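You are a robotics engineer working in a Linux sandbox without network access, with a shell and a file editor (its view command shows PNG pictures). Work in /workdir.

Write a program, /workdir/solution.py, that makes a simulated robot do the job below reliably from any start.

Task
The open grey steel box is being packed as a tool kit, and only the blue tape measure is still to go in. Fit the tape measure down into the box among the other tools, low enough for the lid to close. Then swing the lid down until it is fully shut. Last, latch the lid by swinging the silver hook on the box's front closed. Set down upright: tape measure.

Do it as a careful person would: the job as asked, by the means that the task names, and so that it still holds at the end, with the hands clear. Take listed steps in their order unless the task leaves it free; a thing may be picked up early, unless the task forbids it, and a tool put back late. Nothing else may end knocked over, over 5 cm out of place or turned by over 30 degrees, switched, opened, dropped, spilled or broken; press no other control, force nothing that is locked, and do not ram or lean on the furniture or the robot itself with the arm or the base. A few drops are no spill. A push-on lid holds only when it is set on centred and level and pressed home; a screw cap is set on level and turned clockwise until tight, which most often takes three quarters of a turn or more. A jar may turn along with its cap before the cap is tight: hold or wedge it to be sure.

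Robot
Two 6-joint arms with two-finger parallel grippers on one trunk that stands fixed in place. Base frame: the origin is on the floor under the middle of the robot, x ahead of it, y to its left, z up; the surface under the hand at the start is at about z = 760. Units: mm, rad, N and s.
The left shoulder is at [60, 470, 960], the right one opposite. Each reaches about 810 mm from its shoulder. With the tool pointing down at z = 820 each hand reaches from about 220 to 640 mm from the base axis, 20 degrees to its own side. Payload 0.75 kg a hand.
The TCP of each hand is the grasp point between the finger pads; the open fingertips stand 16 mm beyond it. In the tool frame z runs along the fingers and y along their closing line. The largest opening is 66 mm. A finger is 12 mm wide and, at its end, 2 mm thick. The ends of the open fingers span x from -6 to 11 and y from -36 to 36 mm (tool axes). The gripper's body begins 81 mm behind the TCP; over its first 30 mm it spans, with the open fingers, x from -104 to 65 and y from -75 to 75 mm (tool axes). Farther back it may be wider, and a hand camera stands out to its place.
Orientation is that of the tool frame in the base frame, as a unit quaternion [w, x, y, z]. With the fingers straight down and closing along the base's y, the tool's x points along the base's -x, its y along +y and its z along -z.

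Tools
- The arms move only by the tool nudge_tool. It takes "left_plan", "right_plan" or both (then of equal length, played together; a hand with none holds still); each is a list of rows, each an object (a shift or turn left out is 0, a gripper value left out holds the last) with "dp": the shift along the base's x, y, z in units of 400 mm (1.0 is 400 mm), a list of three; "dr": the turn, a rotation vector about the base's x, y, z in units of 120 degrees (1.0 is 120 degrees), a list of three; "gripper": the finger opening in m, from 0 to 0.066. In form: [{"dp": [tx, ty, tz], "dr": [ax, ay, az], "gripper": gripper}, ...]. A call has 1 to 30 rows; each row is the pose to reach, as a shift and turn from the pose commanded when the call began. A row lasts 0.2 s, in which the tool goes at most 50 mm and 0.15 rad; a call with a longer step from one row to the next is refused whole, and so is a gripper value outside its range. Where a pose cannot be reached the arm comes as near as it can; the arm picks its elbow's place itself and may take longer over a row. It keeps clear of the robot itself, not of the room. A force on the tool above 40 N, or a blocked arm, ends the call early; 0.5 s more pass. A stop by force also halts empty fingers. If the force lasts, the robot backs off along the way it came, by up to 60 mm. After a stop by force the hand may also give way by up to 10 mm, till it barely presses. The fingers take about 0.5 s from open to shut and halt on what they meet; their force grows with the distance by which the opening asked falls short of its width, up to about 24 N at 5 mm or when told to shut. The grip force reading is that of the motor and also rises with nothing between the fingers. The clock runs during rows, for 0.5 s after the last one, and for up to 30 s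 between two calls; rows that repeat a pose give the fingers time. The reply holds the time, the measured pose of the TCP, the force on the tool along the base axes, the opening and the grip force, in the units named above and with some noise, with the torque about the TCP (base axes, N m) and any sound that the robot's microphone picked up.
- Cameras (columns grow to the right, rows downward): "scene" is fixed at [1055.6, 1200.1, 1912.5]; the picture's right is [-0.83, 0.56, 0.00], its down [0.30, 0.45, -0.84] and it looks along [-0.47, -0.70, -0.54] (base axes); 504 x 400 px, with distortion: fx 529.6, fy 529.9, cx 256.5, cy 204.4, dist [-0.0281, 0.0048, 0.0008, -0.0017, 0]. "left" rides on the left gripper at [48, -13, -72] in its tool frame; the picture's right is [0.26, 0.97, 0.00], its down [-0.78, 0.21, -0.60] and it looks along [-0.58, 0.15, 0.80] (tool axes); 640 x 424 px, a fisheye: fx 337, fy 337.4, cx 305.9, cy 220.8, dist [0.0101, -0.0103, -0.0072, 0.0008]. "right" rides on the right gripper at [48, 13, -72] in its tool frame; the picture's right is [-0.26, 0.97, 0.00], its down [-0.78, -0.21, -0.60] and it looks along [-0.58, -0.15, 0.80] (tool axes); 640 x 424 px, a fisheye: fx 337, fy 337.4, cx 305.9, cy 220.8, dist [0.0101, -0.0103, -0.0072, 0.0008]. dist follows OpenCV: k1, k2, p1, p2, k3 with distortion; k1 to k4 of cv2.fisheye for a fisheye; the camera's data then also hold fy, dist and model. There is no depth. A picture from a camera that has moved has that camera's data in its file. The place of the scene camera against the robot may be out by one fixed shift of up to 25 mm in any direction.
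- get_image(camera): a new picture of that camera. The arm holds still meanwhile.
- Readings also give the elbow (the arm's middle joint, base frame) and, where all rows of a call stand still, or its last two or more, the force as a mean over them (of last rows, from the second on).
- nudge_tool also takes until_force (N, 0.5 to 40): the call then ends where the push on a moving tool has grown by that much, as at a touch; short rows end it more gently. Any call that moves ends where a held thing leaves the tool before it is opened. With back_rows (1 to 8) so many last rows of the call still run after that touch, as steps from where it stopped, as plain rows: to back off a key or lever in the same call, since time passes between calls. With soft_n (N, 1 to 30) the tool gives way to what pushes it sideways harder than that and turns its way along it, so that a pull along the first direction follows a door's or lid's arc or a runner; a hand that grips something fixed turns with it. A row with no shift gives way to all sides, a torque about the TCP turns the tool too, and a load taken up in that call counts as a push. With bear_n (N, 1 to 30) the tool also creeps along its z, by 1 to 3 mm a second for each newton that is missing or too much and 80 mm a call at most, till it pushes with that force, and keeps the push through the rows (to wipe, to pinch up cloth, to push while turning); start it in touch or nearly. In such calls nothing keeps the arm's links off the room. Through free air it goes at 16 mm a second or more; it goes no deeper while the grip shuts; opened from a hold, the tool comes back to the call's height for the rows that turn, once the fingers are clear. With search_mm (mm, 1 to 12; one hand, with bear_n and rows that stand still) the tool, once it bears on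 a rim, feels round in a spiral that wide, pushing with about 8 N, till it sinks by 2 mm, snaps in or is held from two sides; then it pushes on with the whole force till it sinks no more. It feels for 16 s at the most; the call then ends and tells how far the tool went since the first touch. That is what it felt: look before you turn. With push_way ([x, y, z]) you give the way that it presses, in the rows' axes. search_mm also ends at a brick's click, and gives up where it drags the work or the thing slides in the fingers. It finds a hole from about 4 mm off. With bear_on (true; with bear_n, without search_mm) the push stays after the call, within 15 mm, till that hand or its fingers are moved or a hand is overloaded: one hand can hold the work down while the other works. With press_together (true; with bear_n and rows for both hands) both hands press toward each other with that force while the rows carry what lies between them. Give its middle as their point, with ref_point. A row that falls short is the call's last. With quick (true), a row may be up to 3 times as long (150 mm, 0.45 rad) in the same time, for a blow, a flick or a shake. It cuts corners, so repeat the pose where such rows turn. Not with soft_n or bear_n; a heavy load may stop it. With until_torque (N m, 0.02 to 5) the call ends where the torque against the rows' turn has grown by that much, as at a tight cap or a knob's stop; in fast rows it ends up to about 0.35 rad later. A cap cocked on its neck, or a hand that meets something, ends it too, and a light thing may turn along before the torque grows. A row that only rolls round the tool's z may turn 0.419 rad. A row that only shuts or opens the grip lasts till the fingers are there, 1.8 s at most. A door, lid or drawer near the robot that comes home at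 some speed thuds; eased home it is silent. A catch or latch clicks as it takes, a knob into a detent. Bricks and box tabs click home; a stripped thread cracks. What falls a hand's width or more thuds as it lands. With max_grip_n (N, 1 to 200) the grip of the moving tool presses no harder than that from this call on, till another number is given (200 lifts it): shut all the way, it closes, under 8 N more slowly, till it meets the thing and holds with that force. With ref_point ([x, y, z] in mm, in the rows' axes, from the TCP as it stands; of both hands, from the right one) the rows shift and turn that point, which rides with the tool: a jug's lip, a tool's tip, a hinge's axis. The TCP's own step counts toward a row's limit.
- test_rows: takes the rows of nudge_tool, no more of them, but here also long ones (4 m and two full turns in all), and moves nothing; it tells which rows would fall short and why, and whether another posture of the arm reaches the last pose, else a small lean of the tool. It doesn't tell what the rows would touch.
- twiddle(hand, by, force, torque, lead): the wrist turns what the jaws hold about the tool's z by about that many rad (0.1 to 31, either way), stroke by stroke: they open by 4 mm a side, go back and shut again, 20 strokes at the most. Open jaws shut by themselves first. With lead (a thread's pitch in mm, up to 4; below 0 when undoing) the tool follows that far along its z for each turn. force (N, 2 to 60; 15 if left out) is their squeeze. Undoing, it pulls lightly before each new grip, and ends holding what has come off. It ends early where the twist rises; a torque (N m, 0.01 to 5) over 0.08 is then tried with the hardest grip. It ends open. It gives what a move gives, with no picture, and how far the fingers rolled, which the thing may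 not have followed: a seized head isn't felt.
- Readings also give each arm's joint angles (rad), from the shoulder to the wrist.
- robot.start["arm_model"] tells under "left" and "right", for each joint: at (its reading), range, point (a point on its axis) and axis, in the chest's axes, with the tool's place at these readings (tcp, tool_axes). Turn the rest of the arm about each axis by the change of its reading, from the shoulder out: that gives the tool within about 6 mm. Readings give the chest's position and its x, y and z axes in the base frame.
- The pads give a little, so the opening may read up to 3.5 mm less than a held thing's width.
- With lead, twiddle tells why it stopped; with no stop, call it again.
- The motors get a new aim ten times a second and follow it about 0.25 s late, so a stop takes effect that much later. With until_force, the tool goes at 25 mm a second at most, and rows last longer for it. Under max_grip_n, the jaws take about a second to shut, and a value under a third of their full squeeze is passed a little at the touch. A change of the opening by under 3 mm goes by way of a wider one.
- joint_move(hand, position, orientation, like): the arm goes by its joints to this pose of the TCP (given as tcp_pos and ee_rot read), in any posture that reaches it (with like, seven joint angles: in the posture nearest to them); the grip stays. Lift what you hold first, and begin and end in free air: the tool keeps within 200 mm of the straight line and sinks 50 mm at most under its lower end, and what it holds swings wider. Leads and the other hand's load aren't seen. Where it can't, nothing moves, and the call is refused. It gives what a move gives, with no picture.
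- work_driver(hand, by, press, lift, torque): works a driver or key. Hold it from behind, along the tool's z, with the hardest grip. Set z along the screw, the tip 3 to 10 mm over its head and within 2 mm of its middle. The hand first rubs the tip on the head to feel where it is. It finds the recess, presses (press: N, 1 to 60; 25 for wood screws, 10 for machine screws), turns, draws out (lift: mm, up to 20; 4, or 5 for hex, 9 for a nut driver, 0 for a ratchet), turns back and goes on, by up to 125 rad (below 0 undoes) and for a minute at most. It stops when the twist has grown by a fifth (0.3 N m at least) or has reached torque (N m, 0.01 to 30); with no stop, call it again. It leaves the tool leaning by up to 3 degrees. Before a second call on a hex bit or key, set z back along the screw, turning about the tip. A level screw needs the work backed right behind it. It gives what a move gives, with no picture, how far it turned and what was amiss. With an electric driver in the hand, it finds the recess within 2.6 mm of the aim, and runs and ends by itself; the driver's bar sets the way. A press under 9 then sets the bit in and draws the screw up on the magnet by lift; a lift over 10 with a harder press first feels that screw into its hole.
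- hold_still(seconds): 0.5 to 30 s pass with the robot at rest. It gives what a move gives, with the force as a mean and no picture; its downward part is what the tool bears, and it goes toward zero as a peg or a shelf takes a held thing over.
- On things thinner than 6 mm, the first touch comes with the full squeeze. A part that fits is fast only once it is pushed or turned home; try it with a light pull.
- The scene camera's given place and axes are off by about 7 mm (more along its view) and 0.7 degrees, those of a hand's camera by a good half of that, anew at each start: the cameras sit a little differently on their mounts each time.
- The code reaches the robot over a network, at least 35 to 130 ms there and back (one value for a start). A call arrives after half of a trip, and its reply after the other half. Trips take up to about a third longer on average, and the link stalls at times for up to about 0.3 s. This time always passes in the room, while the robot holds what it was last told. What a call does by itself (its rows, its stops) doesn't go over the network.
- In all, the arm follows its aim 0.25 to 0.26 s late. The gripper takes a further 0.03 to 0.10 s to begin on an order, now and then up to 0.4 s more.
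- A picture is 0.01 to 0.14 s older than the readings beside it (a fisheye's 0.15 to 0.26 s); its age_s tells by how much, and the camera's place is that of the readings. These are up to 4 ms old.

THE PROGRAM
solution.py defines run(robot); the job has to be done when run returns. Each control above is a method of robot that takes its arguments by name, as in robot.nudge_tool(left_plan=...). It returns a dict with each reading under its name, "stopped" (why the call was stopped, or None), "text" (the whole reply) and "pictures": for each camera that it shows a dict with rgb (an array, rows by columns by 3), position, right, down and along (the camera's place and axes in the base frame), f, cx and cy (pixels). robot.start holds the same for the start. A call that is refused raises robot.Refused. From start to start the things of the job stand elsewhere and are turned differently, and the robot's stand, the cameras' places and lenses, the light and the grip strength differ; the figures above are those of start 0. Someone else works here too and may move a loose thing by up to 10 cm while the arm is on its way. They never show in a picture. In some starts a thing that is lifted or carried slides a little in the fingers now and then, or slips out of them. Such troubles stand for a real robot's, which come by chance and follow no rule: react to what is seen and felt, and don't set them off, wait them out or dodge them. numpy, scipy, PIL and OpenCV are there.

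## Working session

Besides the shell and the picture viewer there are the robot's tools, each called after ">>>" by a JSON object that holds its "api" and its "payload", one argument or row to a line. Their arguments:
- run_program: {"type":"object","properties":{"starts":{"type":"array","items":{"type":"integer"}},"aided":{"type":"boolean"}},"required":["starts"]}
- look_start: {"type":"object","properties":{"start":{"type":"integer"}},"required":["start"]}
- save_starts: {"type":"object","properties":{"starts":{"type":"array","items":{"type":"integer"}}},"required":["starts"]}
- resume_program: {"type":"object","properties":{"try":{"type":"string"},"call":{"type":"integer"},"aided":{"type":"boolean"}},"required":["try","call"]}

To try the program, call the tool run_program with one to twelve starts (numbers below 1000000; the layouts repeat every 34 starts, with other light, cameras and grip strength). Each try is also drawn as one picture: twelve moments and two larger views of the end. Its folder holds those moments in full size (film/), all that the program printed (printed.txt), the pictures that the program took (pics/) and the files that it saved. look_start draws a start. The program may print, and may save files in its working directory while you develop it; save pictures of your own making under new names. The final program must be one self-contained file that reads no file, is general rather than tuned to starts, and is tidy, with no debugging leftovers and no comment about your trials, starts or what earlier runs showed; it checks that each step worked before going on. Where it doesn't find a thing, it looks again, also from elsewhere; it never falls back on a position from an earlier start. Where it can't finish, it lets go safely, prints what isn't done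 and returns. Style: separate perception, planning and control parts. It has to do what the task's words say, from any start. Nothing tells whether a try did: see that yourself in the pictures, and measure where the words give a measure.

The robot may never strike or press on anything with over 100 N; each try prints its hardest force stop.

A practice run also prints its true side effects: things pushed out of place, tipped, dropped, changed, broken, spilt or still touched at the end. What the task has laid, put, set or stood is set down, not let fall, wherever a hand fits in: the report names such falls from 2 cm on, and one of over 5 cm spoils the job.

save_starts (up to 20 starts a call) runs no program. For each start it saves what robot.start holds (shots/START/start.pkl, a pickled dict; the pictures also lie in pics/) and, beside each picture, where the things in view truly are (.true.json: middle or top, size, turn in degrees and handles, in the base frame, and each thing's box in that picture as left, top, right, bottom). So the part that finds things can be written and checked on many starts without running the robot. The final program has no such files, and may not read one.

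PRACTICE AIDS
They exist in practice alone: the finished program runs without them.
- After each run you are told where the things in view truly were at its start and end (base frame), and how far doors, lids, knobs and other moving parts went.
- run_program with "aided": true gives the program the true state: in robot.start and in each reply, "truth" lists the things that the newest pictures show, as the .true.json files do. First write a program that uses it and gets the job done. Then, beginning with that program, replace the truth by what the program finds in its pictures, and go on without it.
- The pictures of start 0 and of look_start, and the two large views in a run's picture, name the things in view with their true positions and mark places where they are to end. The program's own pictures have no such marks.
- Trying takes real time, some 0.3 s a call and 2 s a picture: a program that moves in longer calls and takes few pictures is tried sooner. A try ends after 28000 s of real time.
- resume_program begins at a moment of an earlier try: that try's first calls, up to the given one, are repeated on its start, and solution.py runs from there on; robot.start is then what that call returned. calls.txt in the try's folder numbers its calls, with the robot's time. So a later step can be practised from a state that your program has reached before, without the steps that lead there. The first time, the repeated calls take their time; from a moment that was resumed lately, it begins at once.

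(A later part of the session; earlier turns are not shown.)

View /workdir/viz/a.png

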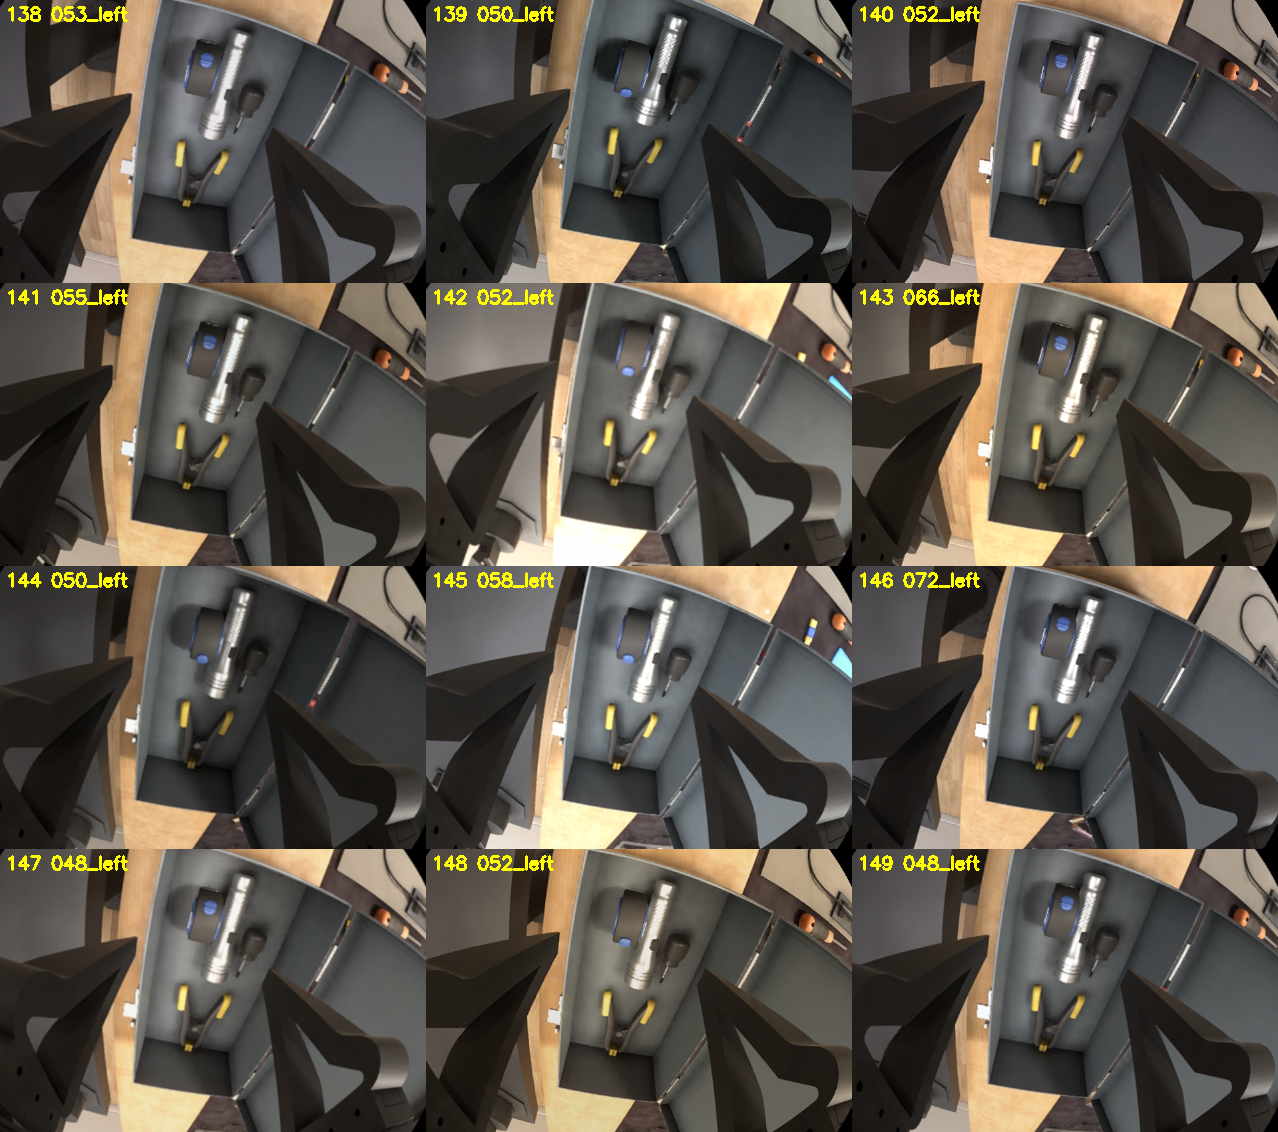

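View /workdir/viz/b.png

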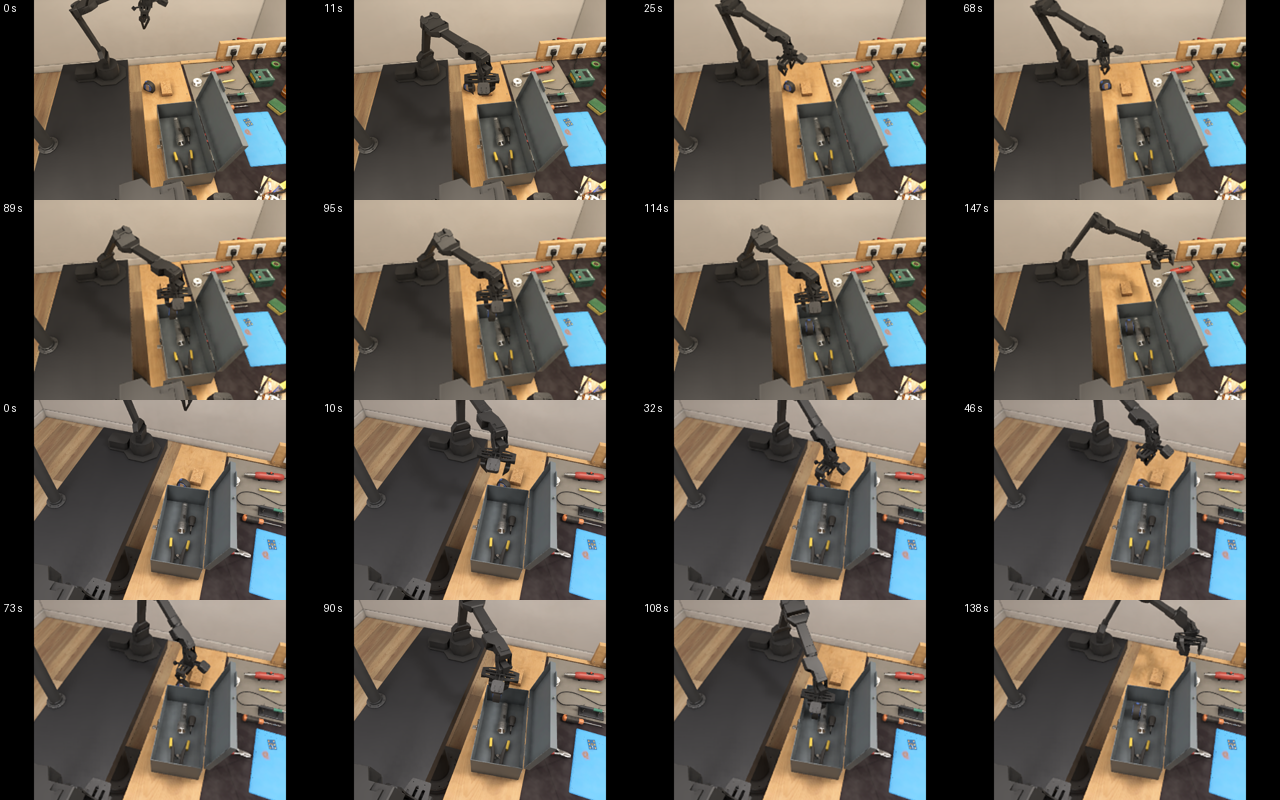

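>>> {"api": "run_program", "payload": {
  "starts": [150,151,152,153,154,155,156,157,158,159,160,161]
}}

```text
start 150: the program ran to its end; ended at 239 s after 84 calls; force stops 1, the hardest at 40 N; side effects: none; picture: runs/045_start150/film.png
truly, at the start (base frame, mm): tape measure middle [330.0, 145.0, 793.0], turned -157.0 degrees; safe box top [395.0, -147.0, 764.0], turned -86.0 degrees; battery box lid middle [542.0, -135.0, 980.0], turned to 105.0 degrees (shut 0.0, open 105.0); battery box hook middle [288.0, -180.0, 857.0], turned to 70.0 degrees (shut 0.0, open 70.0); sanding block middle [400.0, 260.0, 775.0], turned -90.0 degrees
truly, at the end (base frame, mm): battery box lid middle [393.0, -146.0, 904.0], turned to -0.0 degrees (shut 0.0, open 105.0); battery box hook middle [287.0, -162.0, 880.0], turned to 0.0 degrees (shut 0.0, open 70.0)
truly, parts that move: battery box lid turns from 0 (shut) to 105 (open) degrees: 105 at the start, -0 to 105 on the way, -0 at the end; battery box hook turns from 0 (shut) to 70 (open) degrees: 70 at the start, -0 to 70 on the way, 0 at the end
The tape measure stands in the box, the lid is shut and the hook is closed.

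start 151: the program ran to its end; ended at 220 s after 86 calls; force stops 0; side effects: none; picture: runs/045_start151/film.png
truly, at the start (base frame, mm): tape measure middle [353.0, 222.0, 793.0], turned -95.0 degrees; safe box top [392.0, -62.0, 764.0], turned -96.0 degrees; battery box lid middle [539.0, -76.0, 980.0], turned to 105.0 degrees (shut 0.0, open 105.0); battery box hook middle [281.0, -76.0, 857.0], turned to 70.0 degrees (shut 0.0, open 70.0); sanding block middle [400.0, 360.0, 775.0], turned -90.0 degrees
truly, at the end (base frame, mm): battery box lid middle [391.0, -58.0, 904.0], turned to -0.0 degrees (shut 0.0, open 105.0); battery box hook middle [284.0, -55.0, 880.0], turned to 0.0 degrees (shut 0.0, open 70.0); sanding block middle [400.0, 360.0, 775.0], turned -90.0 degrees
truly, parts that move: battery box lid turns from 0 (shut) to 105 (open) degrees: 105 at the start, -0 to 105 on the way, -0 at the end; battery box hook turns from 0 (shut) to 70 (open) degrees: 70 at the start, -0 to 70 on the way, 0 at the end
The tape measure stands in the box, the lid is shut and the hook is closed.

start 152: the program ran to its end; ended at 208 s after 82 calls; force stops 0; side effects: none; picture: runs/045_start152/film.png
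truly, at the start (base frame, mm): tape measure middle [275.0, 349.0, 793.0], turned 81.0 degrees; safe box top [370.0, 0.0, 764.0], turned -90.0 degrees; battery box lid middle [518.0, 1.0, 980.0], turned to 105.0 degrees (shut 0.0, open 105.0); battery box hook middle [261.0, -26.0, 857.0], turned to 70.0 degrees (shut 0.0, open 70.0); sanding block middle [350.0, 410.0, 775.0], turned -90.0 degrees
truly, at the end (base frame, mm): battery box lid middle [368.0, 3.0, 904.0], turned to -0.0 degrees (shut 0.0, open 105.0); battery box hook middle [262.0, -5.0, 880.0], turned to 0.0 degrees (shut 0.0, open 70.0); sanding block middle [350.0, 410.0, 775.0], turned -90.0 degrees
truly, parts that move: battery box lid turns from 0 (shut) to 105 (open) degrees: 105 at the start, -0 to 105 on the way, -0 at the end; battery box hook turns from 0 (shut) to 70 (open) degrees: 70 at the start, -0 to 70 on the way, 0 at the end
The tape measure stands in the box, the lid is shut and the hook is closed.

start 153: the program ran to its end; ended at 217 s after 80 calls; force stops 0; side effects: none; picture: runs/045_start153/film.png
truly, at the start (base frame, mm): tape measure middle [390.0, 275.0, 793.0], turned -36.0 degrees; safe box top [370.0, 0.0, 764.0], turned -90.0 degrees; battery box lid middle [518.0, 1.0, 980.0], turned to 105.0 degrees (shut 0.0, open 105.0); battery box hook middle [261.0, -26.0, 857.0], turned to 70.0 degrees (shut 0.0, open 70.0); sanding block middle [350.0, 410.0, 775.0], turned -90.0 degrees
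truly, at the end (base frame, mm): battery box lid middle [369.0, 3.0, 904.0], turned to -0.0 degrees (shut 0.0, open 105.0); battery box hook middle [262.0, -5.0, 880.0], turned to 0.0 degrees (shut 0.0, open 70.0); sanding block middle [350.0, 410.0, 775.0], turned -90.0 degrees
truly, parts that move: battery box lid turns from 0 (shut) to 105 (open) degrees: 105 at the start, -0 to 105 on the way, -0 at the end; battery box hook turns from 0 (shut) to 70 (open) degrees: 70 at the start, -0 to 70 on the way, 0 at the end
The tape measure stands in the box, the lid is shut and the hook is closed.

start 154: the program ran to its end; ended at 215 s after 79 calls; force stops 0; side effects: none; picture: runs/045_start154/film.png
truly, at the start (base frame, mm): tape measure middle [289.0, 285.0, 793.0], turned -170.0 degrees; safe box top [412.0, -9.0, 764.0], turned -89.0 degrees; battery box lid middle [560.0, -4.0, 980.0], turned to 105.0 degrees (shut 0.0, open 105.0); battery box hook middle [304.0, -37.0, 857.0], turned to 70.0 degrees (shut 0.0, open 70.0); sanding block middle [400.0, 410.0, 775.0], turned -90.0 degrees
truly, at the end (base frame, mm): battery box lid middle [411.0, -6.0, 904.0], turned to -0.0 degrees (shut 0.0, open 105.0); battery box hook middle [304.0, -16.0, 880.0], turned to 0.0 degrees (shut 0.0, open 70.0); sanding block middle [400.0, 410.0, 775.0], turned -90.0 degrees
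truly, parts that move: battery box lid turns from 0 (shut) to 105 (open) degrees: 105 at the start, -0 to 105 on the way, -0 at the end; battery box hook turns from 0 (shut) to 70 (open) degrees: 70 at the start, -0 to 70 on the way, 0 at the end
The tape measure stands in the box, the lid is shut and the hook is closed.

start 155: the program ran to its end; ended at 227 s after 86 calls; force stops 0; side effects: none; picture: runs/045_start155/film.png
truly, at the start (base frame, mm): tape measure middle [308.0, 354.0, 793.0], turned 121.0 degrees; safe box top [411.0, -32.0, 764.0], turned -84.0 degrees; battery box lid middle [558.0, -14.0, 980.0], turned to 105.0 degrees (shut 0.0, open 105.0); battery box hook middle [306.0, -70.0, 857.0], turned to 70.0 degrees (shut 0.0, open 70.0); sanding block middle [400.0, 410.0, 775.0], turned -90.0 degrees
truly, at the end (base frame, mm): battery box lid middle [409.0, -31.0, 904.0], turned to -0.0 degrees (shut 0.0, open 105.0); battery box hook middle [304.0, -51.0, 880.0], turned to 0.0 degrees (shut 0.0, open 70.0); sanding block middle [400.0, 410.0, 775.0], turned -90.0 degrees
truly, parts that move: battery box lid turns from 0 (shut) to 105 (open) degrees: 105 at the start, -0 to 105 on the way, -0 at the end; battery box hook turns from 0 (shut) to 70 (open) degrees: 70 at the start, -0 to 70 on the way, 0 at the end
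The tape measure stands in the box, the lid is shut and the hook is closed.

start 156: the program ran to its end; ended at 212 s after 78 calls; force stops 0; side effects: none; picture: runs/045_start156/film.png
truly, at the start (base frame, mm): tape measure middle [367.0, 292.0, 793.0], turned -86.0 degrees; safe box top [370.0, 0.0, 764.0], turned -90.0 degrees; battery box lid middle [518.0, 1.0, 980.0], turned to 105.0 degrees (shut 0.0, open 105.0); battery box hook middle [261.0, -26.0, 857.0], turned to 70.0 degrees (shut 0.0, open 70.0); sanding block middle [350.0, 410.0, 775.0], turned -90.0 degrees
truly, at the end (base frame, mm): battery box lid middle [369.0, 3.0, 904.0], turned to -0.0 degrees (shut 0.0, open 105.0); battery box hook middle [262.0, -5.0, 880.0], turned to 0.0 degrees (shut 0.0, open 70.0); sanding block middle [350.0, 410.0, 775.0], turned -90.0 degrees
truly, parts that move: battery box lid turns from 0 (shut) to 105 (open) degrees: 105 at the start, -0 to 105 on the way, -0 at the end; battery box hook turns from 0 (shut) to 70 (open) degrees: 70 at the start, -0 to 70 on the way, 0 at the end
The tape measure stands in the box, the lid is shut and the hook is closed.

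start 157: the program ran to its end; ended at 234 s after 90 calls; force stops 0; side effects: none; picture: runs/045_start157/film.png
truly, at the start (base frame, mm): tape measure middle [334.0, 234.0, 793.0], turned -3.0 degrees; safe box top [370.0, -50.0, 764.0], turned -90.0 degrees; battery box lid middle [518.0, -49.0, 980.0], turned to 105.0 degrees (shut 0.0, open 105.0); battery box hook middle [261.0, -76.0, 857.0], turned to 70.0 degrees (shut 0.0, open 70.0); sanding block middle [350.0, 360.0, 775.0], turned -90.0 degrees; spinner nut middle [602.0, -339.0, 874.0], turned -134.0 degrees; black propeller middle [611.0, -347.0, 874.0], turned -134.0 degrees; motor bell middle [627.0, -363.0, 874.0], turned to 0.0 degrees (shut 0.0, open 360.0)
truly, at the end (base frame, mm): battery box lid middle [368.0, -49.0, 904.0], turned to -0.0 degrees (shut 0.0, open 105.0); battery box hook middle [261.0, -57.0, 880.0], turned to 0.0 degrees (shut 0.0, open 70.0); sanding block middle [350.0, 360.0, 775.0], turned -90.0 degrees; spinner nut middle [602.0, -339.0, 874.0], turned -134.0 degrees; black propeller middle [611.0, -347.0, 874.0], turned -134.0 degrees; motor bell middle [627.0, -363.0, 874.0], turned to 0.0 degrees (shut 0.0, open 360.0)
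truly, parts that move: battery box lid turns from 0 (shut) to 105 (open) degrees: 105 at the start, -0 to 105 on the way, -0 at the end; battery box hook turns from 0 (shut) to 70 (open) degrees: 70 at the start, -0 to 70 on the way, 0 at the end; motor bell turns from 0 (shut) to 360 (open) degrees: 0 at the start, 0 to 0 on the way, 0 at the end
The tape measure stands in the box, the lid is shut and the hook is closed.

start 158: the program ran to its end; ended at 266 s after 99 calls; force stops 0; side effects: none; picture: runs/045_start158/film.png
truly, at the start (base frame, mm): tape measure middle [313.0, 151.0, 793.0], turned 65.0 degrees; safe box top [370.0, -100.0, 764.0], turned -90.0 degrees; battery box lid middle [518.0, -99.0, 980.0], turned to 105.0 degrees (shut 0.0, open 105.0); battery box hook middle [261.0, -126.0, 857.0], turned to 70.0 degrees (shut 0.0, open 70.0); sanding block middle [350.0, 310.0, 775.0], turned -90.0 degrees; black propeller middle [611.0, -397.0, 874.0], turned -134.0 degrees; motor bell middle [627.0, -413.0, 874.0], turned to 0.0 degrees (shut 0.0, open 360.0)
truly, at the end (base frame, mm): battery box lid middle [369.0, -99.0, 904.0], turned to -0.0 degrees (shut 0.0, open 105.0); battery box hook middle [262.0, -108.0, 880.0], turned to 0.0 degrees (shut 0.0, open 70.0); spinner nut middle [602.0, -389.0, 874.0], turned -134.0 degrees; sanding block middle [350.0, 310.0, 775.0], turned -90.0 degrees; black propeller middle [611.0, -397.0, 874.0], turned -134.0 degrees; motor bell middle [627.0, -413.0, 874.0], turned to 0.0 degrees (shut 0.0, open 360.0)
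truly, parts that move: battery box lid turns from 0 (shut) to 105 (open) degrees: 105 at the start, -0 to 105 on the way, -0 at the end; battery box hook turns from 0 (shut) to 70 (open) degrees: 70 at the start, -0 to 70 on the way, 0 at the end; motor bell turns from 0 (shut) to 360 (open) degrees: 0 at the start, 0 to 0 on the way, 0 at the end
Looking again: the tape measure slipped out of the fingers.
The tape measure stands in the box, the lid is shut and the hook is closed.

start 159: the program ran to its end; ended at 210 s after 82 calls; force stops 0; side effects: none; picture: runs/045_start159/film.png
truly, at the start (base frame, mm): tape measure middle [413.0, 345.0, 793.0], turned -64.0 degrees; safe box top [387.0, 51.0, 764.0], turned -90.0 degrees; battery box lid middle [535.0, 54.0, 980.0], turned to 105.0 degrees (shut 0.0, open 105.0); battery box hook middle [279.0, 24.0, 857.0], turned to 70.0 degrees (shut 0.0, open 70.0); sanding block middle [400.0, 460.0, 775.0], turned -90.0 degrees
truly, at the end (base frame, mm): battery box lid middle [386.0, 54.0, 904.0], turned to -0.0 degrees (shut 0.0, open 105.0); battery box hook middle [279.0, 45.0, 880.0], turned to 0.0 degrees (shut 0.0, open 70.0); sanding block middle [400.0, 460.0, 775.0], turned -90.0 degrees
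truly, parts that move: battery box lid turns from 0 (shut) to 105 (open) degrees: 105 at the start, -0 to 105 on the way, -0 at the end; battery box hook turns from 0 (shut) to 70 (open) degrees: 70 at the start, -0 to 70 on the way, 0 at the end
The tape measure stands in the box, the lid is shut and the hook is closed.

start 160: the program ran to its end; ended at 229 s after 81 calls; force stops 0; side effects: none; picture: runs/045_start160/film.png
truly, at the start (base frame, mm): tape measure middle [308.0, 168.0, 793.0], turned 5.0 degrees; safe box top [386.0, -142.0, 764.0], turned -95.0 degrees; battery box lid middle [533.0, -152.0, 980.0], turned to 105.0 degrees (shut 0.0, open 105.0); battery box hook middle [276.0, -159.0, 857.0], turned to 70.0 degrees (shut 0.0, open 70.0); sanding block middle [400.0, 260.0, 775.0], turned -90.0 degrees
truly, at the end (base frame, mm): battery box lid middle [385.0, -140.0, 904.0], turned to -0.0 degrees (shut 0.0, open 105.0); battery box hook middle [277.0, -140.0, 880.0], turned to 0.0 degrees (shut 0.0, open 70.0)
truly, parts that move: battery box lid turns from 0 (shut) to 105 (open) degrees: 105 at the start, -0 to 105 on the way, -0 at the end; battery box hook turns from 0 (shut) to 70 (open) degrees: 70 at the start, -0 to 70 on the way, 0 at the end
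The tape measure stands in the box, the lid is shut and the hook is closed.

start 161: the program ran to its end; ended at 228 s after 80 calls; force stops 0; side effects: none; picture: runs/045_start161/film.png
truly, at the start (base frame, mm): tape measure middle [410.0, 176.0, 793.0], turned 148.0 degrees; safe box top [308.0, -130.0, 764.0], turned -90.0 degrees; battery box lid middle [456.0, -129.0, 980.0], turned to 105.0 degrees (shut 0.0, open 105.0); battery box hook middle [199.0, -156.0, 857.0], turned to 70.0 degrees (shut 0.0, open 70.0); sanding block middle [350.0, 310.0, 775.0], turned -90.0 degrees; spinner nut middle [602.0, -389.0, 874.0], turned -134.0 degrees; black propeller middle [611.0, -397.0, 874.0], turned -134.0 degrees; motor bell middle [627.0, -413.0, 874.0], turned to 0.0 degrees (shut 0.0, open 360.0); spring clamp middle [330.0, -236.0, 776.0], turned -90.0 degrees
truly, at the end (base frame, mm): battery box lid middle [306.0, -128.0, 904.0], turned to -0.0 degrees (shut 0.0, open 105.0); battery box hook middle [199.0, -137.0, 880.0], turned to 0.0 degrees (shut 0.0, open 70.0); spinner nut middle [602.0, -389.0, 874.0], turned -134.0 degrees; black propeller middle [611.0, -397.0, 874.0], turned -134.0 degrees; sanding block middle [350.0, 310.0, 775.0], turned -90.0 degrees; motor bell middle [627.0, -413.0, 874.0], turned to 0.0 degrees (shut 0.0, open 360.0)
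truly, parts that move: battery box lid turns from 0 (shut) to 105 (open) degrees: 105 at the start, -0 to 105 on the way, -0 at the end; battery box hook turns from 0 (shut) to 70 (open) degrees: 70 at the start, -0 to 70 on the way, 0 at the end; motor bell turns from 0 (shut) to 360 (open) degrees: 0 at the start, 0 to 0 on the way, 0 at the end; hot air switch slides from 0 (shut) to 10 (open) mm: 0 at the start, 0 to 0 on the way, 0 at the end
The tape measure stands in the box, the lid is shut and the hook is closed.
```

>>> {"api": "run_program", "payload": {
  "starts": [162,163,164,165,166,167,168,169,170,171]
}}

```text
start 162: the program ran to its end; ended at 245 s after 87 calls; force stops 0; side effects: none; picture: runs/046_start162/film.png
truly, at the start (base frame, mm): tape measure middle [493.0, 205.0, 793.0], turned 97.0 degrees; safe box top [385.0, -105.0, 764.0], turned -85.0 degrees; battery box lid middle [532.0, -92.0, 980.0], turned to 105.0 degrees (shut 0.0, open 105.0); battery box hook middle [279.0, -139.0, 857.0], turned to 70.0 degrees (shut 0.0, open 70.0); sanding block middle [400.0, 260.0, 775.0], turned -90.0 degrees
truly, at the end (base frame, mm): battery box lid middle [383.0, -104.0, 904.0], turned to -0.0 degrees (shut 0.0, open 105.0); battery box hook middle [277.0, -121.0, 880.0], turned to 0.0 degrees (shut 0.0, open 70.0)
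truly, parts that move: battery box lid turns from 0 (shut) to 105 (open) degrees: 105 at the start, -0 to 105 on the way, -0 at the end; battery box hook turns from 0 (shut) to 70 (open) degrees: 70 at the start, -0 to 70 on the way, 0 at the end; hot air switch slides from 0 (shut) to 10 (open) mm: 0 at the start, 0 to 0 on the way, 0 at the end
The tape measure stands in the box, the lid is shut and the hook is closed.

start 163: the program ran to its end; ended at 238 s after 86 calls; force stops 0; side effects: none; picture: runs/046_start163/film.png
truly, at the start (base frame, mm): tape measure middle [472.0, 302.0, 793.0], turned -107.0 degrees; safe box top [395.0, -68.0, 764.0], turned -92.0 degrees; battery box lid middle [543.0, -71.0, 980.0], turned to 105.0 degrees (shut 0.0, open 105.0); battery box hook middle [286.0, -91.0, 857.0], turned to 70.0 degrees (shut 0.0, open 70.0); sanding block middle [400.0, 410.0, 775.0], turned -90.0 degrees
truly, at the end (base frame, mm): battery box lid middle [393.0, -67.0, 904.0], turned to -0.0 degrees (shut 0.0, open 105.0); battery box hook middle [286.0, -72.0, 880.0], turned to 0.0 degrees (shut 0.0, open 70.0); sanding block middle [400.0, 410.0, 775.0], turned -90.0 degrees
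truly, parts that move: battery box lid turns from 0 (shut) to 105 (open) degrees: 105 at the start, -0 to 105 on the way, -0 at the end; battery box hook turns from 0 (shut) to 70 (open) degrees: 70 at the start, -0 to 70 on the way, 0 at the end
The tape measure stands in the box, the lid is shut and the hook is closed.

start 164: the program ran to its end; ended at 221 s after 84 calls; force stops 0; side effects: none; picture: runs/046_start164/film.png
truly, at the start (base frame, mm): tape measure middle [284.0, 396.0, 793.0], turned 101.0 degrees; safe box top [320.0, 68.0, 764.0], turned -95.0 degrees; battery box lid middle [467.0, 57.0, 980.0], turned to 105.0 degrees (shut 0.0, open 105.0); battery box hook middle [210.0, 52.0, 857.0], turned to 70.0 degrees (shut 0.0, open 70.0); sanding block middle [350.0, 460.0, 775.0], turned -90.0 degrees
truly, at the end (base frame, mm): battery box lid middle [318.0, 70.0, 904.0], turned to -0.0 degrees (shut 0.0, open 105.0); battery box hook middle [211.0, 71.0, 880.0], turned to 0.0 degrees (shut 0.0, open 70.0); sanding block middle [350.0, 460.0, 775.0], turned -90.0 degrees
truly, parts that move: battery box lid turns from 0 (shut) to 105 (open) degrees: 105 at the start, -0 to 105 on the way, -0 at the end; battery box hook turns from 0 (shut) to 70 (open) degrees: 70 at the start, -0 to 70 on the way, 0 at the end
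The tape measure stands in the box, the lid is shut and the hook is closed.

start 165: the program ran to its end; ended at 220 s after 78 calls; force stops 0; side effects: none; picture: runs/046_start165/film.png
truly, at the start (base frame, mm): tape measure middle [256.0, 171.0, 793.0], turned 18.0 degrees; safe box top [370.0, -100.0, 764.0], turned -90.0 degrees; battery box lid middle [518.0, -99.0, 980.0], turned to 105.0 degrees (shut 0.0, open 105.0); battery box hook middle [261.0, -126.0, 857.0], turned to 70.0 degrees (shut 0.0, open 70.0); sanding block middle [350.0, 310.0, 775.0], turned -90.0 degrees; black propeller middle [611.0, -397.0, 874.0], turned -134.0 degrees; motor bell middle [627.0, -413.0, 874.0], turned to 0.0 degrees (shut 0.0, open 360.0)
truly, at the end (base frame, mm): battery box lid middle [369.0, -100.0, 904.0], turned to -0.0 degrees (shut 0.0, open 105.0); battery box hook middle [262.0, -108.0, 880.0], turned to 0.0 degrees (shut 0.0, open 70.0); black propeller middle [611.0, -397.0, 874.0], turned -134.0 degrees; motor bell middle [627.0, -413.0, 874.0], turned to 0.0 degrees (shut 0.0, open 360.0)
truly, parts that move: battery box lid turns from 0 (shut) to 105 (open) degrees: 105 at the start, -0 to 105 on the way, -0 at the end; battery box hook turns from 0 (shut) to 70 (open) degrees: 70 at the start, -0 to 70 on the way, 0 at the end; motor bell turns from 0 (shut) to 360 (open) degrees: 0 at the start, 0 to 0 on the way, 0 at the end
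The tape measure stands in the box, the lid is shut and the hook is closed.

start 166: the program ran to its end; ended at 234 s after 74 calls; force stops 0; side effects: none; picture: runs/046_start166/film.png
truly, at the start (base frame, mm): tape measure middle [281.0, 257.0, 793.0], turned 12.0 degrees; safe box top [345.0, -136.0, 764.0], turned -84.0 degrees; battery box lid middle [492.0, -119.0, 980.0], turned to 105.0 degrees (shut 0.0, open 105.0); battery box hook middle [240.0, -173.0, 857.0], turned to 70.0 degrees (shut 0.0, open 70.0); sanding block middle [350.0, 360.0, 775.0], turned -90.0 degrees; black propeller middle [611.0, -347.0, 874.0], turned -134.0 degrees; motor bell middle [627.0, -363.0, 874.0], turned to 0.0 degrees (shut 0.0, open 360.0)
truly, at the end (base frame, mm): battery box lid middle [343.0, -135.0, 904.0], turned to -0.0 degrees (shut 0.0, open 105.0); battery box hook middle [238.0, -154.0, 880.0], turned to 0.0 degrees (shut 0.0, open 70.0); sanding block middle [350.0, 360.0, 775.0], turned -90.0 degrees; black propeller middle [611.0, -347.0, 874.0], turned -134.0 degrees; motor bell middle [627.0, -363.0, 874.0], turned to 0.0 degrees (shut 0.0, open 360.0)
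truly, parts that move: battery box lid turns from 0 (shut) to 105 (open) degrees: 105 at the start, -0 to 105 on the way, -0 at the end; battery box hook turns from 0 (shut) to 70 (open) degrees: 70 at the start, -0 to 70 on the way, 0 at the end; motor bell turns from 0 (shut) to 360 (open) degrees: 0 at the start, 0 to 0 on the way, 0 at the end
The tape measure stands in the box, the lid is shut and the hook is closed.

start 167: the program ran to its end; ended at 224 s after 85 calls; force stops 0; side effects: none; picture: runs/046_start167/film.png
truly, at the start (base frame, mm): tape measure middle [289.0, 160.0, 793.0], turned 48.0 degrees; safe box top [370.0, -100.0, 764.0], turned -90.0 degrees; battery box lid middle [518.0, -99.0, 980.0], turned to 105.0 degrees (shut 0.0, open 105.0); battery box hook middle [261.0, -126.0, 857.0], turned to 70.0 degrees (shut 0.0, open 70.0); sanding block middle [350.0, 310.0, 775.0], turned -90.0 degrees; black propeller middle [611.0, -397.0, 874.0], turned -134.0 degrees; motor bell middle [627.0, -413.0, 874.0], turned to 0.0 degrees (shut 0.0, open 360.0)
truly, at the end (base frame, mm): battery box lid middle [368.0, -99.0, 904.0], turned to -0.0 degrees (shut 0.0, open 105.0); battery box hook middle [261.0, -107.0, 880.0], turned to 0.0 degrees (shut 0.0, open 70.0); sanding block middle [350.0, 310.0, 775.0], turned -90.0 degrees; black propeller middle [611.0, -397.0, 874.0], turned -134.0 degrees; motor bell middle [627.0, -413.0, 874.0], turned to 0.0 degrees (shut 0.0, open 360.0)
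truly, parts that move: battery box lid turns from 0 (shut) to 105 (open) degrees: 105 at the start, -0 to 105 on the way, -0 at the end; battery box hook turns from 0 (shut) to 70 (open) degrees: 70 at the start, -0 to 70 on the way, 0 at the end; motor bell turns from 0 (shut) to 360 (open) degrees: 0 at the start, 0 to 0 on the way, 0 at the end
The tape measure stands in the box, the lid is shut and the hook is closed.

start 168: the program ran to its end; ended at 215 s after 81 calls; force stops 0; side effects: none; picture: runs/046_start168/film.png
truly, at the start (base frame, mm): tape measure middle [268.0, 290.0, 793.0], turned 130.0 degrees; safe box top [370.0, 0.0, 764.0], turned -90.0 degrees; battery box lid middle [518.0, 1.0, 980.0], turned to 105.0 degrees (shut 0.0, open 105.0); battery box hook middle [261.0, -26.0, 857.0], turned to 70.0 degrees (shut 0.0, open 70.0); sanding block middle [350.0, 410.0, 775.0], turned -90.0 degrees
truly, at the end (base frame, mm): battery box lid middle [368.0, 1.0, 904.0], turned to -0.0 degrees (shut 0.0, open 105.0); battery box hook middle [261.0, -7.0, 880.0], turned to 0.0 degrees (shut 0.0, open 70.0); sanding block middle [350.0, 410.0, 775.0], turned -90.0 degrees
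truly, parts that move: battery box lid turns from 0 (shut) to 105 (open) degrees: 105 at the start, -0 to 105 on the way, -0 at the end; battery box hook turns from 0 (shut) to 70 (open) degrees: 70 at the start, -0 to 70 on the way, 0 at the end
The tape measure stands in the box, the lid is shut and the hook is closed.

start 169: the program ran to its end; ended at 219 s after 79 calls; force stops 0; side effects: none; picture: runs/046_start169/film.png
truly, at the start (base frame, mm): tape measure middle [263.0, 147.0, 793.0], turned -20.0 degrees; safe box top [370.0, -100.0, 764.0], turned -90.0 degrees; battery box lid middle [518.0, -99.0, 980.0], turned to 105.0 degrees (shut 0.0, open 105.0); battery box hook middle [261.0, -126.0, 857.0], turned to 70.0 degrees (shut 0.0, open 70.0); sanding block middle [350.0, 310.0, 775.0], turned -90.0 degrees; black propeller middle [611.0, -397.0, 874.0], turned -134.0 degrees; motor bell middle [627.0, -413.0, 874.0], turned to 0.0 degrees (shut 0.0, open 360.0)
truly, at the end (base frame, mm): battery box lid middle [369.0, -97.0, 904.0], turned to -0.0 degrees (shut 0.0, open 105.0); battery box hook middle [262.0, -105.0, 880.0], turned to 0.0 degrees (shut 0.0, open 70.0); spinner nut middle [602.0, -389.0, 874.0], turned -134.0 degrees; black propeller middle [611.0, -397.0, 874.0], turned -134.0 degrees; sanding block middle [350.0, 310.0, 775.0], turned -90.0 degrees; motor bell middle [627.0, -413.0, 874.0], turned to 0.0 degrees (shut 0.0, open 360.0)
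truly, parts that move: battery box lid turns from 0 (shut) to 105 (open) degrees: 105 at the start, -0 to 105 on the way, -0 at the end; battery box hook turns from 0 (shut) to 70 (open) degrees: 70 at the start, -0 to 70 on the way, 0 at the end; motor bell turns from 0 (shut) to 360 (open) degrees: 0 at the start, 0 to 0 on the way, 0 at the end
The tape measure stands in the box, the lid is shut and the hook is closed.

start 170: the program ran to its end; ended at 216 s after 81 calls; force stops 0; side effects: none; picture: runs/046_start170/film.png
truly, at the start (base frame, mm): tape measure middle [352.0, 261.0, 793.0], turned 120.0 degrees; safe box top [420.0, 0.0, 764.0], turned -90.0 degrees; battery box lid middle [568.0, 1.0, 980.0], turned to 105.0 degrees (shut 0.0, open 105.0); battery box hook middle [311.0, -26.0, 857.0], turned to 70.0 degrees (shut 0.0, open 70.0); sanding block middle [400.0, 410.0, 775.0], turned -90.0 degrees
truly, at the end (base frame, mm): battery box lid middle [418.0, 2.0, 904.0], turned to -0.0 degrees (shut 0.0, open 105.0); battery box hook middle [311.0, -6.0, 880.0], turned to 0.0 degrees (shut 0.0, open 70.0); sanding block middle [400.0, 410.0, 775.0], turned -90.0 degrees
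truly, parts that move: battery box lid turns from 0 (shut) to 105 (open) degrees: 105 at the start, -0 to 105 on the way, -0 at the end; battery box hook turns from 0 (shut) to 70 (open) degrees: 70 at the start, -0 to 70 on the way, 0 at the end
The tape measure stands in the box, the lid is shut and the hook is closed.

start 171: the program ran to its end; ended at 232 s after 87 calls; force stops 0; side effects: none; picture: runs/046_start171/film.png
truly, at the start (base frame, mm): tape measure middle [386.0, 187.0, 793.0], turned 1.0 degrees; safe box top [351.0, -73.0, 764.0], turned -93.0 degrees; battery box lid middle [499.0, -80.0, 980.0], turned to 105.0 degrees (shut 0.0, open 105.0); battery box hook middle [241.0, -93.0, 857.0], turned to 70.0 degrees (shut 0.0, open 70.0); sanding block middle [350.0, 310.0, 775.0], turned -90.0 degrees; black propeller middle [611.0, -397.0, 874.0], turned -134.0 degrees; motor bell middle [627.0, -413.0, 874.0], turned to 0.0 degrees (shut 0.0, open 360.0)
truly, at the end (base frame, mm): battery box lid middle [350.0, -69.0, 904.0], turned to -0.0 degrees (shut 0.0, open 105.0); battery box hook middle [242.0, -72.0, 880.0], turned to 0.0 degrees (shut 0.0, open 70.0); black propeller middle [611.0, -397.0, 874.0], turned -134.0 degrees; sanding block middle [350.0, 310.0, 775.0], turned -90.0 degrees; motor bell middle [627.0, -413.0, 874.0], turned to 0.0 degrees (shut 0.0, open 360.0)
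truly, parts that move: battery box lid turns from 0 (shut) to 105 (open) degrees: 105 at the start, -0 to 105 on the way, -0 at the end; battery box hook turns from 0 (shut) to 70 (open) degrees: 70 at the start, -0 to 70 on the way, 0 at the end; motor bell turns from 0 (shut) to 360 (open) degrees: 0 at the start, 0 to 0 on the way, 0 at the end
The tape measure stands in the box, the lid is shut and the hook is closed.
```

```bash
cd /workdir && cmp solution.py runs/046_start171/solution.py && cmp solution.py runs/044_start138/solution.py && echo same-file
python3 - <<'EOF'
import glob,cv2,numpy as np
tiles=[]
for d in sorted(glob.glob('/workdir/runs/04[56]_start*')):
    pics=sorted(glob.glob(d+'/pics/*.png')); names=[p.split('/')[-1][:-4] for p in pics]
    k=[i for i,n in enumerate(names) if n.endswith('scene')][-2]
    j=[i for i,n in enumerate(names[:k]) if n.endswith('left')][-1]
    im=cv2.imread(pics[j])[:260,215:425].copy()
    cv2.putText(im,d.split('start')[-1],(5,20),0,0.6,(0,255,255),2); tiles.append(im)
while len(tiles)%6: tiles.append(np.zeros_like(tiles[0]))
cv2.imwrite('/workdir/viz/a.png',np.vstack([np.hstack(tiles[i:i+6]) for i in range(0,len(tiles),6)]))
EOF
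grep -h -c . runs/04[456]_start*/printed.txt | sort | uniq -c; grep -l slipped runs/04[456]_start*/printed.txt; grep -l "Going back" runs/04[456]_start*/printed.txt
grep -v -E "s (get_image|nudge_tool)$" runs/045_start150/calls.txt; ls runs/045_start150/pics | grep png | tr '\n' ' '; awk '{printf "%s:%s%s ", $1,$2,substr($4,1,1)}' runs/045_start150/calls.txt
echo; grep -n -E "^\s*#|^import|^from" solution.py | grep -v -- "-----" ; grep -n -i -E "start [0-9]|trial[^s]|debug|truth|open\(|sleep" solution.py
```

```text
same-file
     31 1
      3 2
runs/044_start143/printed.txt
runs/044_start146/printed.txt
runs/045_start158/printed.txt
000_left.png 000_right.png 000_scene.png 001_scene.png 004_scene.png 005_left.png 008_left.png 012_left.png 017_left.png 023_left.png 029_scene.png 030_left.png 040_left.png 044_left.png 057_left.png 063_scene.png 064_left.png 067_left.png 075_left.png 090_left.png 095_scene.png 096_right.png 100_right.png 106_right.png 1:2.2g 2:9.3n 3:9.4g 4:11.9g 5:17.1n 6:17.2g 7:25.9n 8:26.8n 9:26.9g 10:30.9n 11:31.9n 12:32.9n 13:32.9g 14:35.9n 15:37.9n 16:39.6n 17:40.7n 18:40.8g 19:44.2n 20:46.2n 21:52.0n 22:52.1g 23:54.8g 24:60.3n 25:61.5n 26:62.8n 27:64.3n 28:65.7n 29:66.9n 30:67.8n 31:67.9g 32:72.5n 33:73.5n 34:73.6g 35:78.0n 36:79.0n 37:79.9n 38:80.9n 39:81.9n 40:83.1n 41:86.0n 42:87.1n 43:88.6n 44:88.7g 45:104.5n 46:110.9n 47:112.3n 48:112.4g 49:115.7g 50:120.0n 51:120.1g 52:123.7n 53:124.8n 54:130.9n 55:132.1n 56:138.0n 57:138.1g 58:152.0n 59:153.0n 60:153.9n 61:154.9n 62:155.9n 63:156.9n 64:157.9n 65:158.9n 66:159.9n 67:160.9n 68:166.3n 69:168.4n 70:168.4g 71:180.6n 72:207.2n 73:207.2g 74:210.7g 75:217.3n 76:218.2n 77:218.3g 78:221.4n 79:223.2n 80:228.1n 81:230.8n 82:230.9g 83:235.5n 84:238.6n 
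9:from copy import copy
10:from itertools import groupby, product
11:from typing import NamedTuple
13:import cv2
14:import numpy as np
15:from scipy.spatial.transform import Rotation
31:# Geometry: poses are 4 x 4 matrices, lengths are in mm
153:# Perception, tools: pictures, and wire models fitted to their edges
388:# Shapes of the things
389:#
390:# The box's frame stands in the middle of its footprint, x toward the hinge and z up.
495:# The tape measure's frame stands in the middle of its foot, x toward the button's end.
580:# The rail, the camera, the housing opposite it and the wrist, in the tool frame.
596:# Perception, things
760:# Planning
1025:# Control
1203:# The job
1216:    # Looking and moving
1295:    # The tape measure
1462:    # The lid
1510:    # The hook
1537:    # When a step goes wrong
```

View /workdir/viz/a.png

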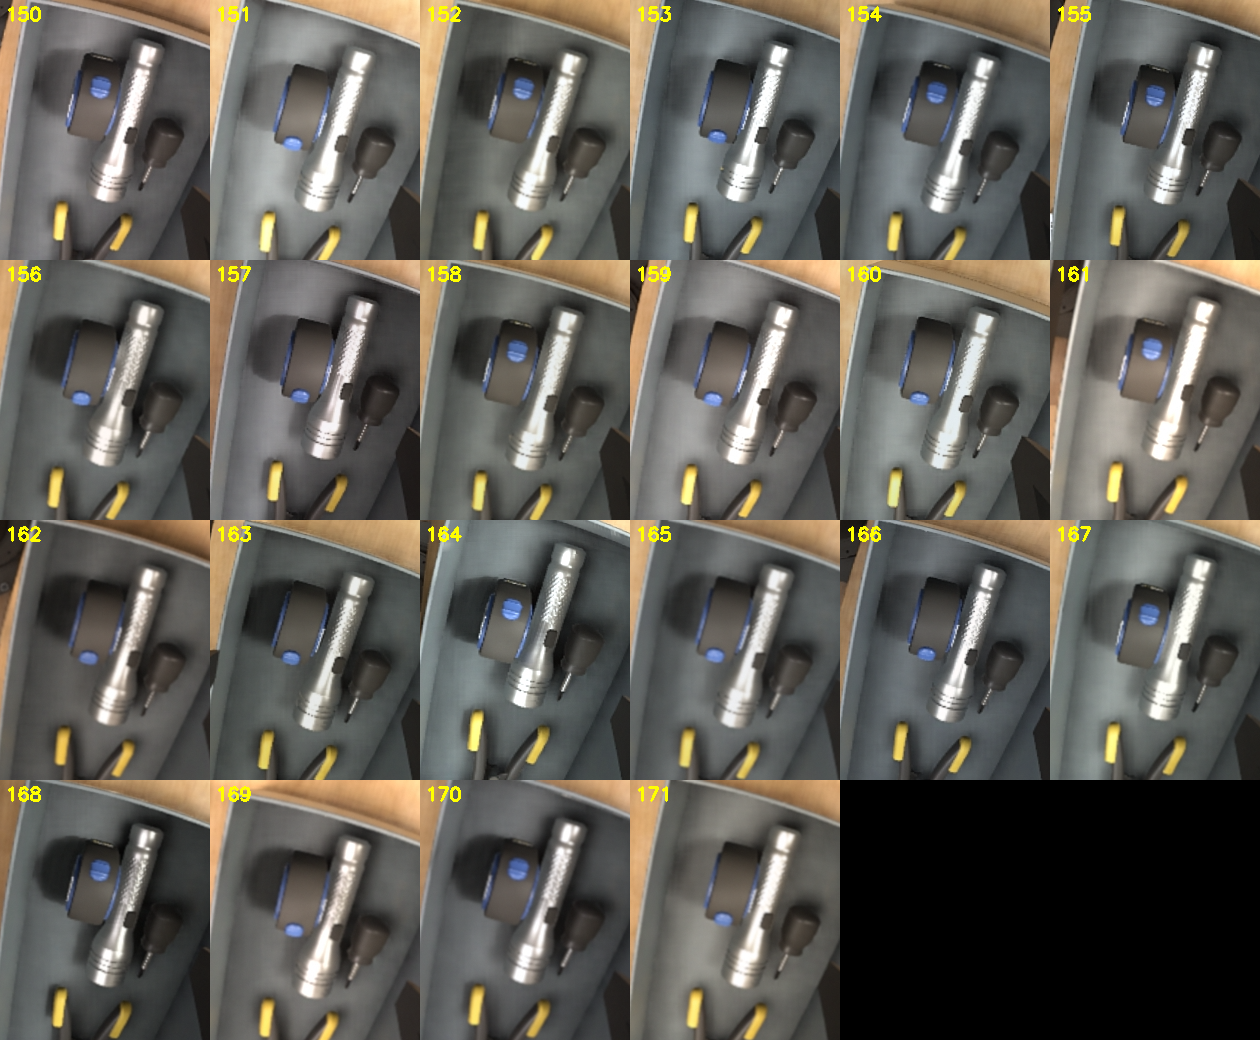

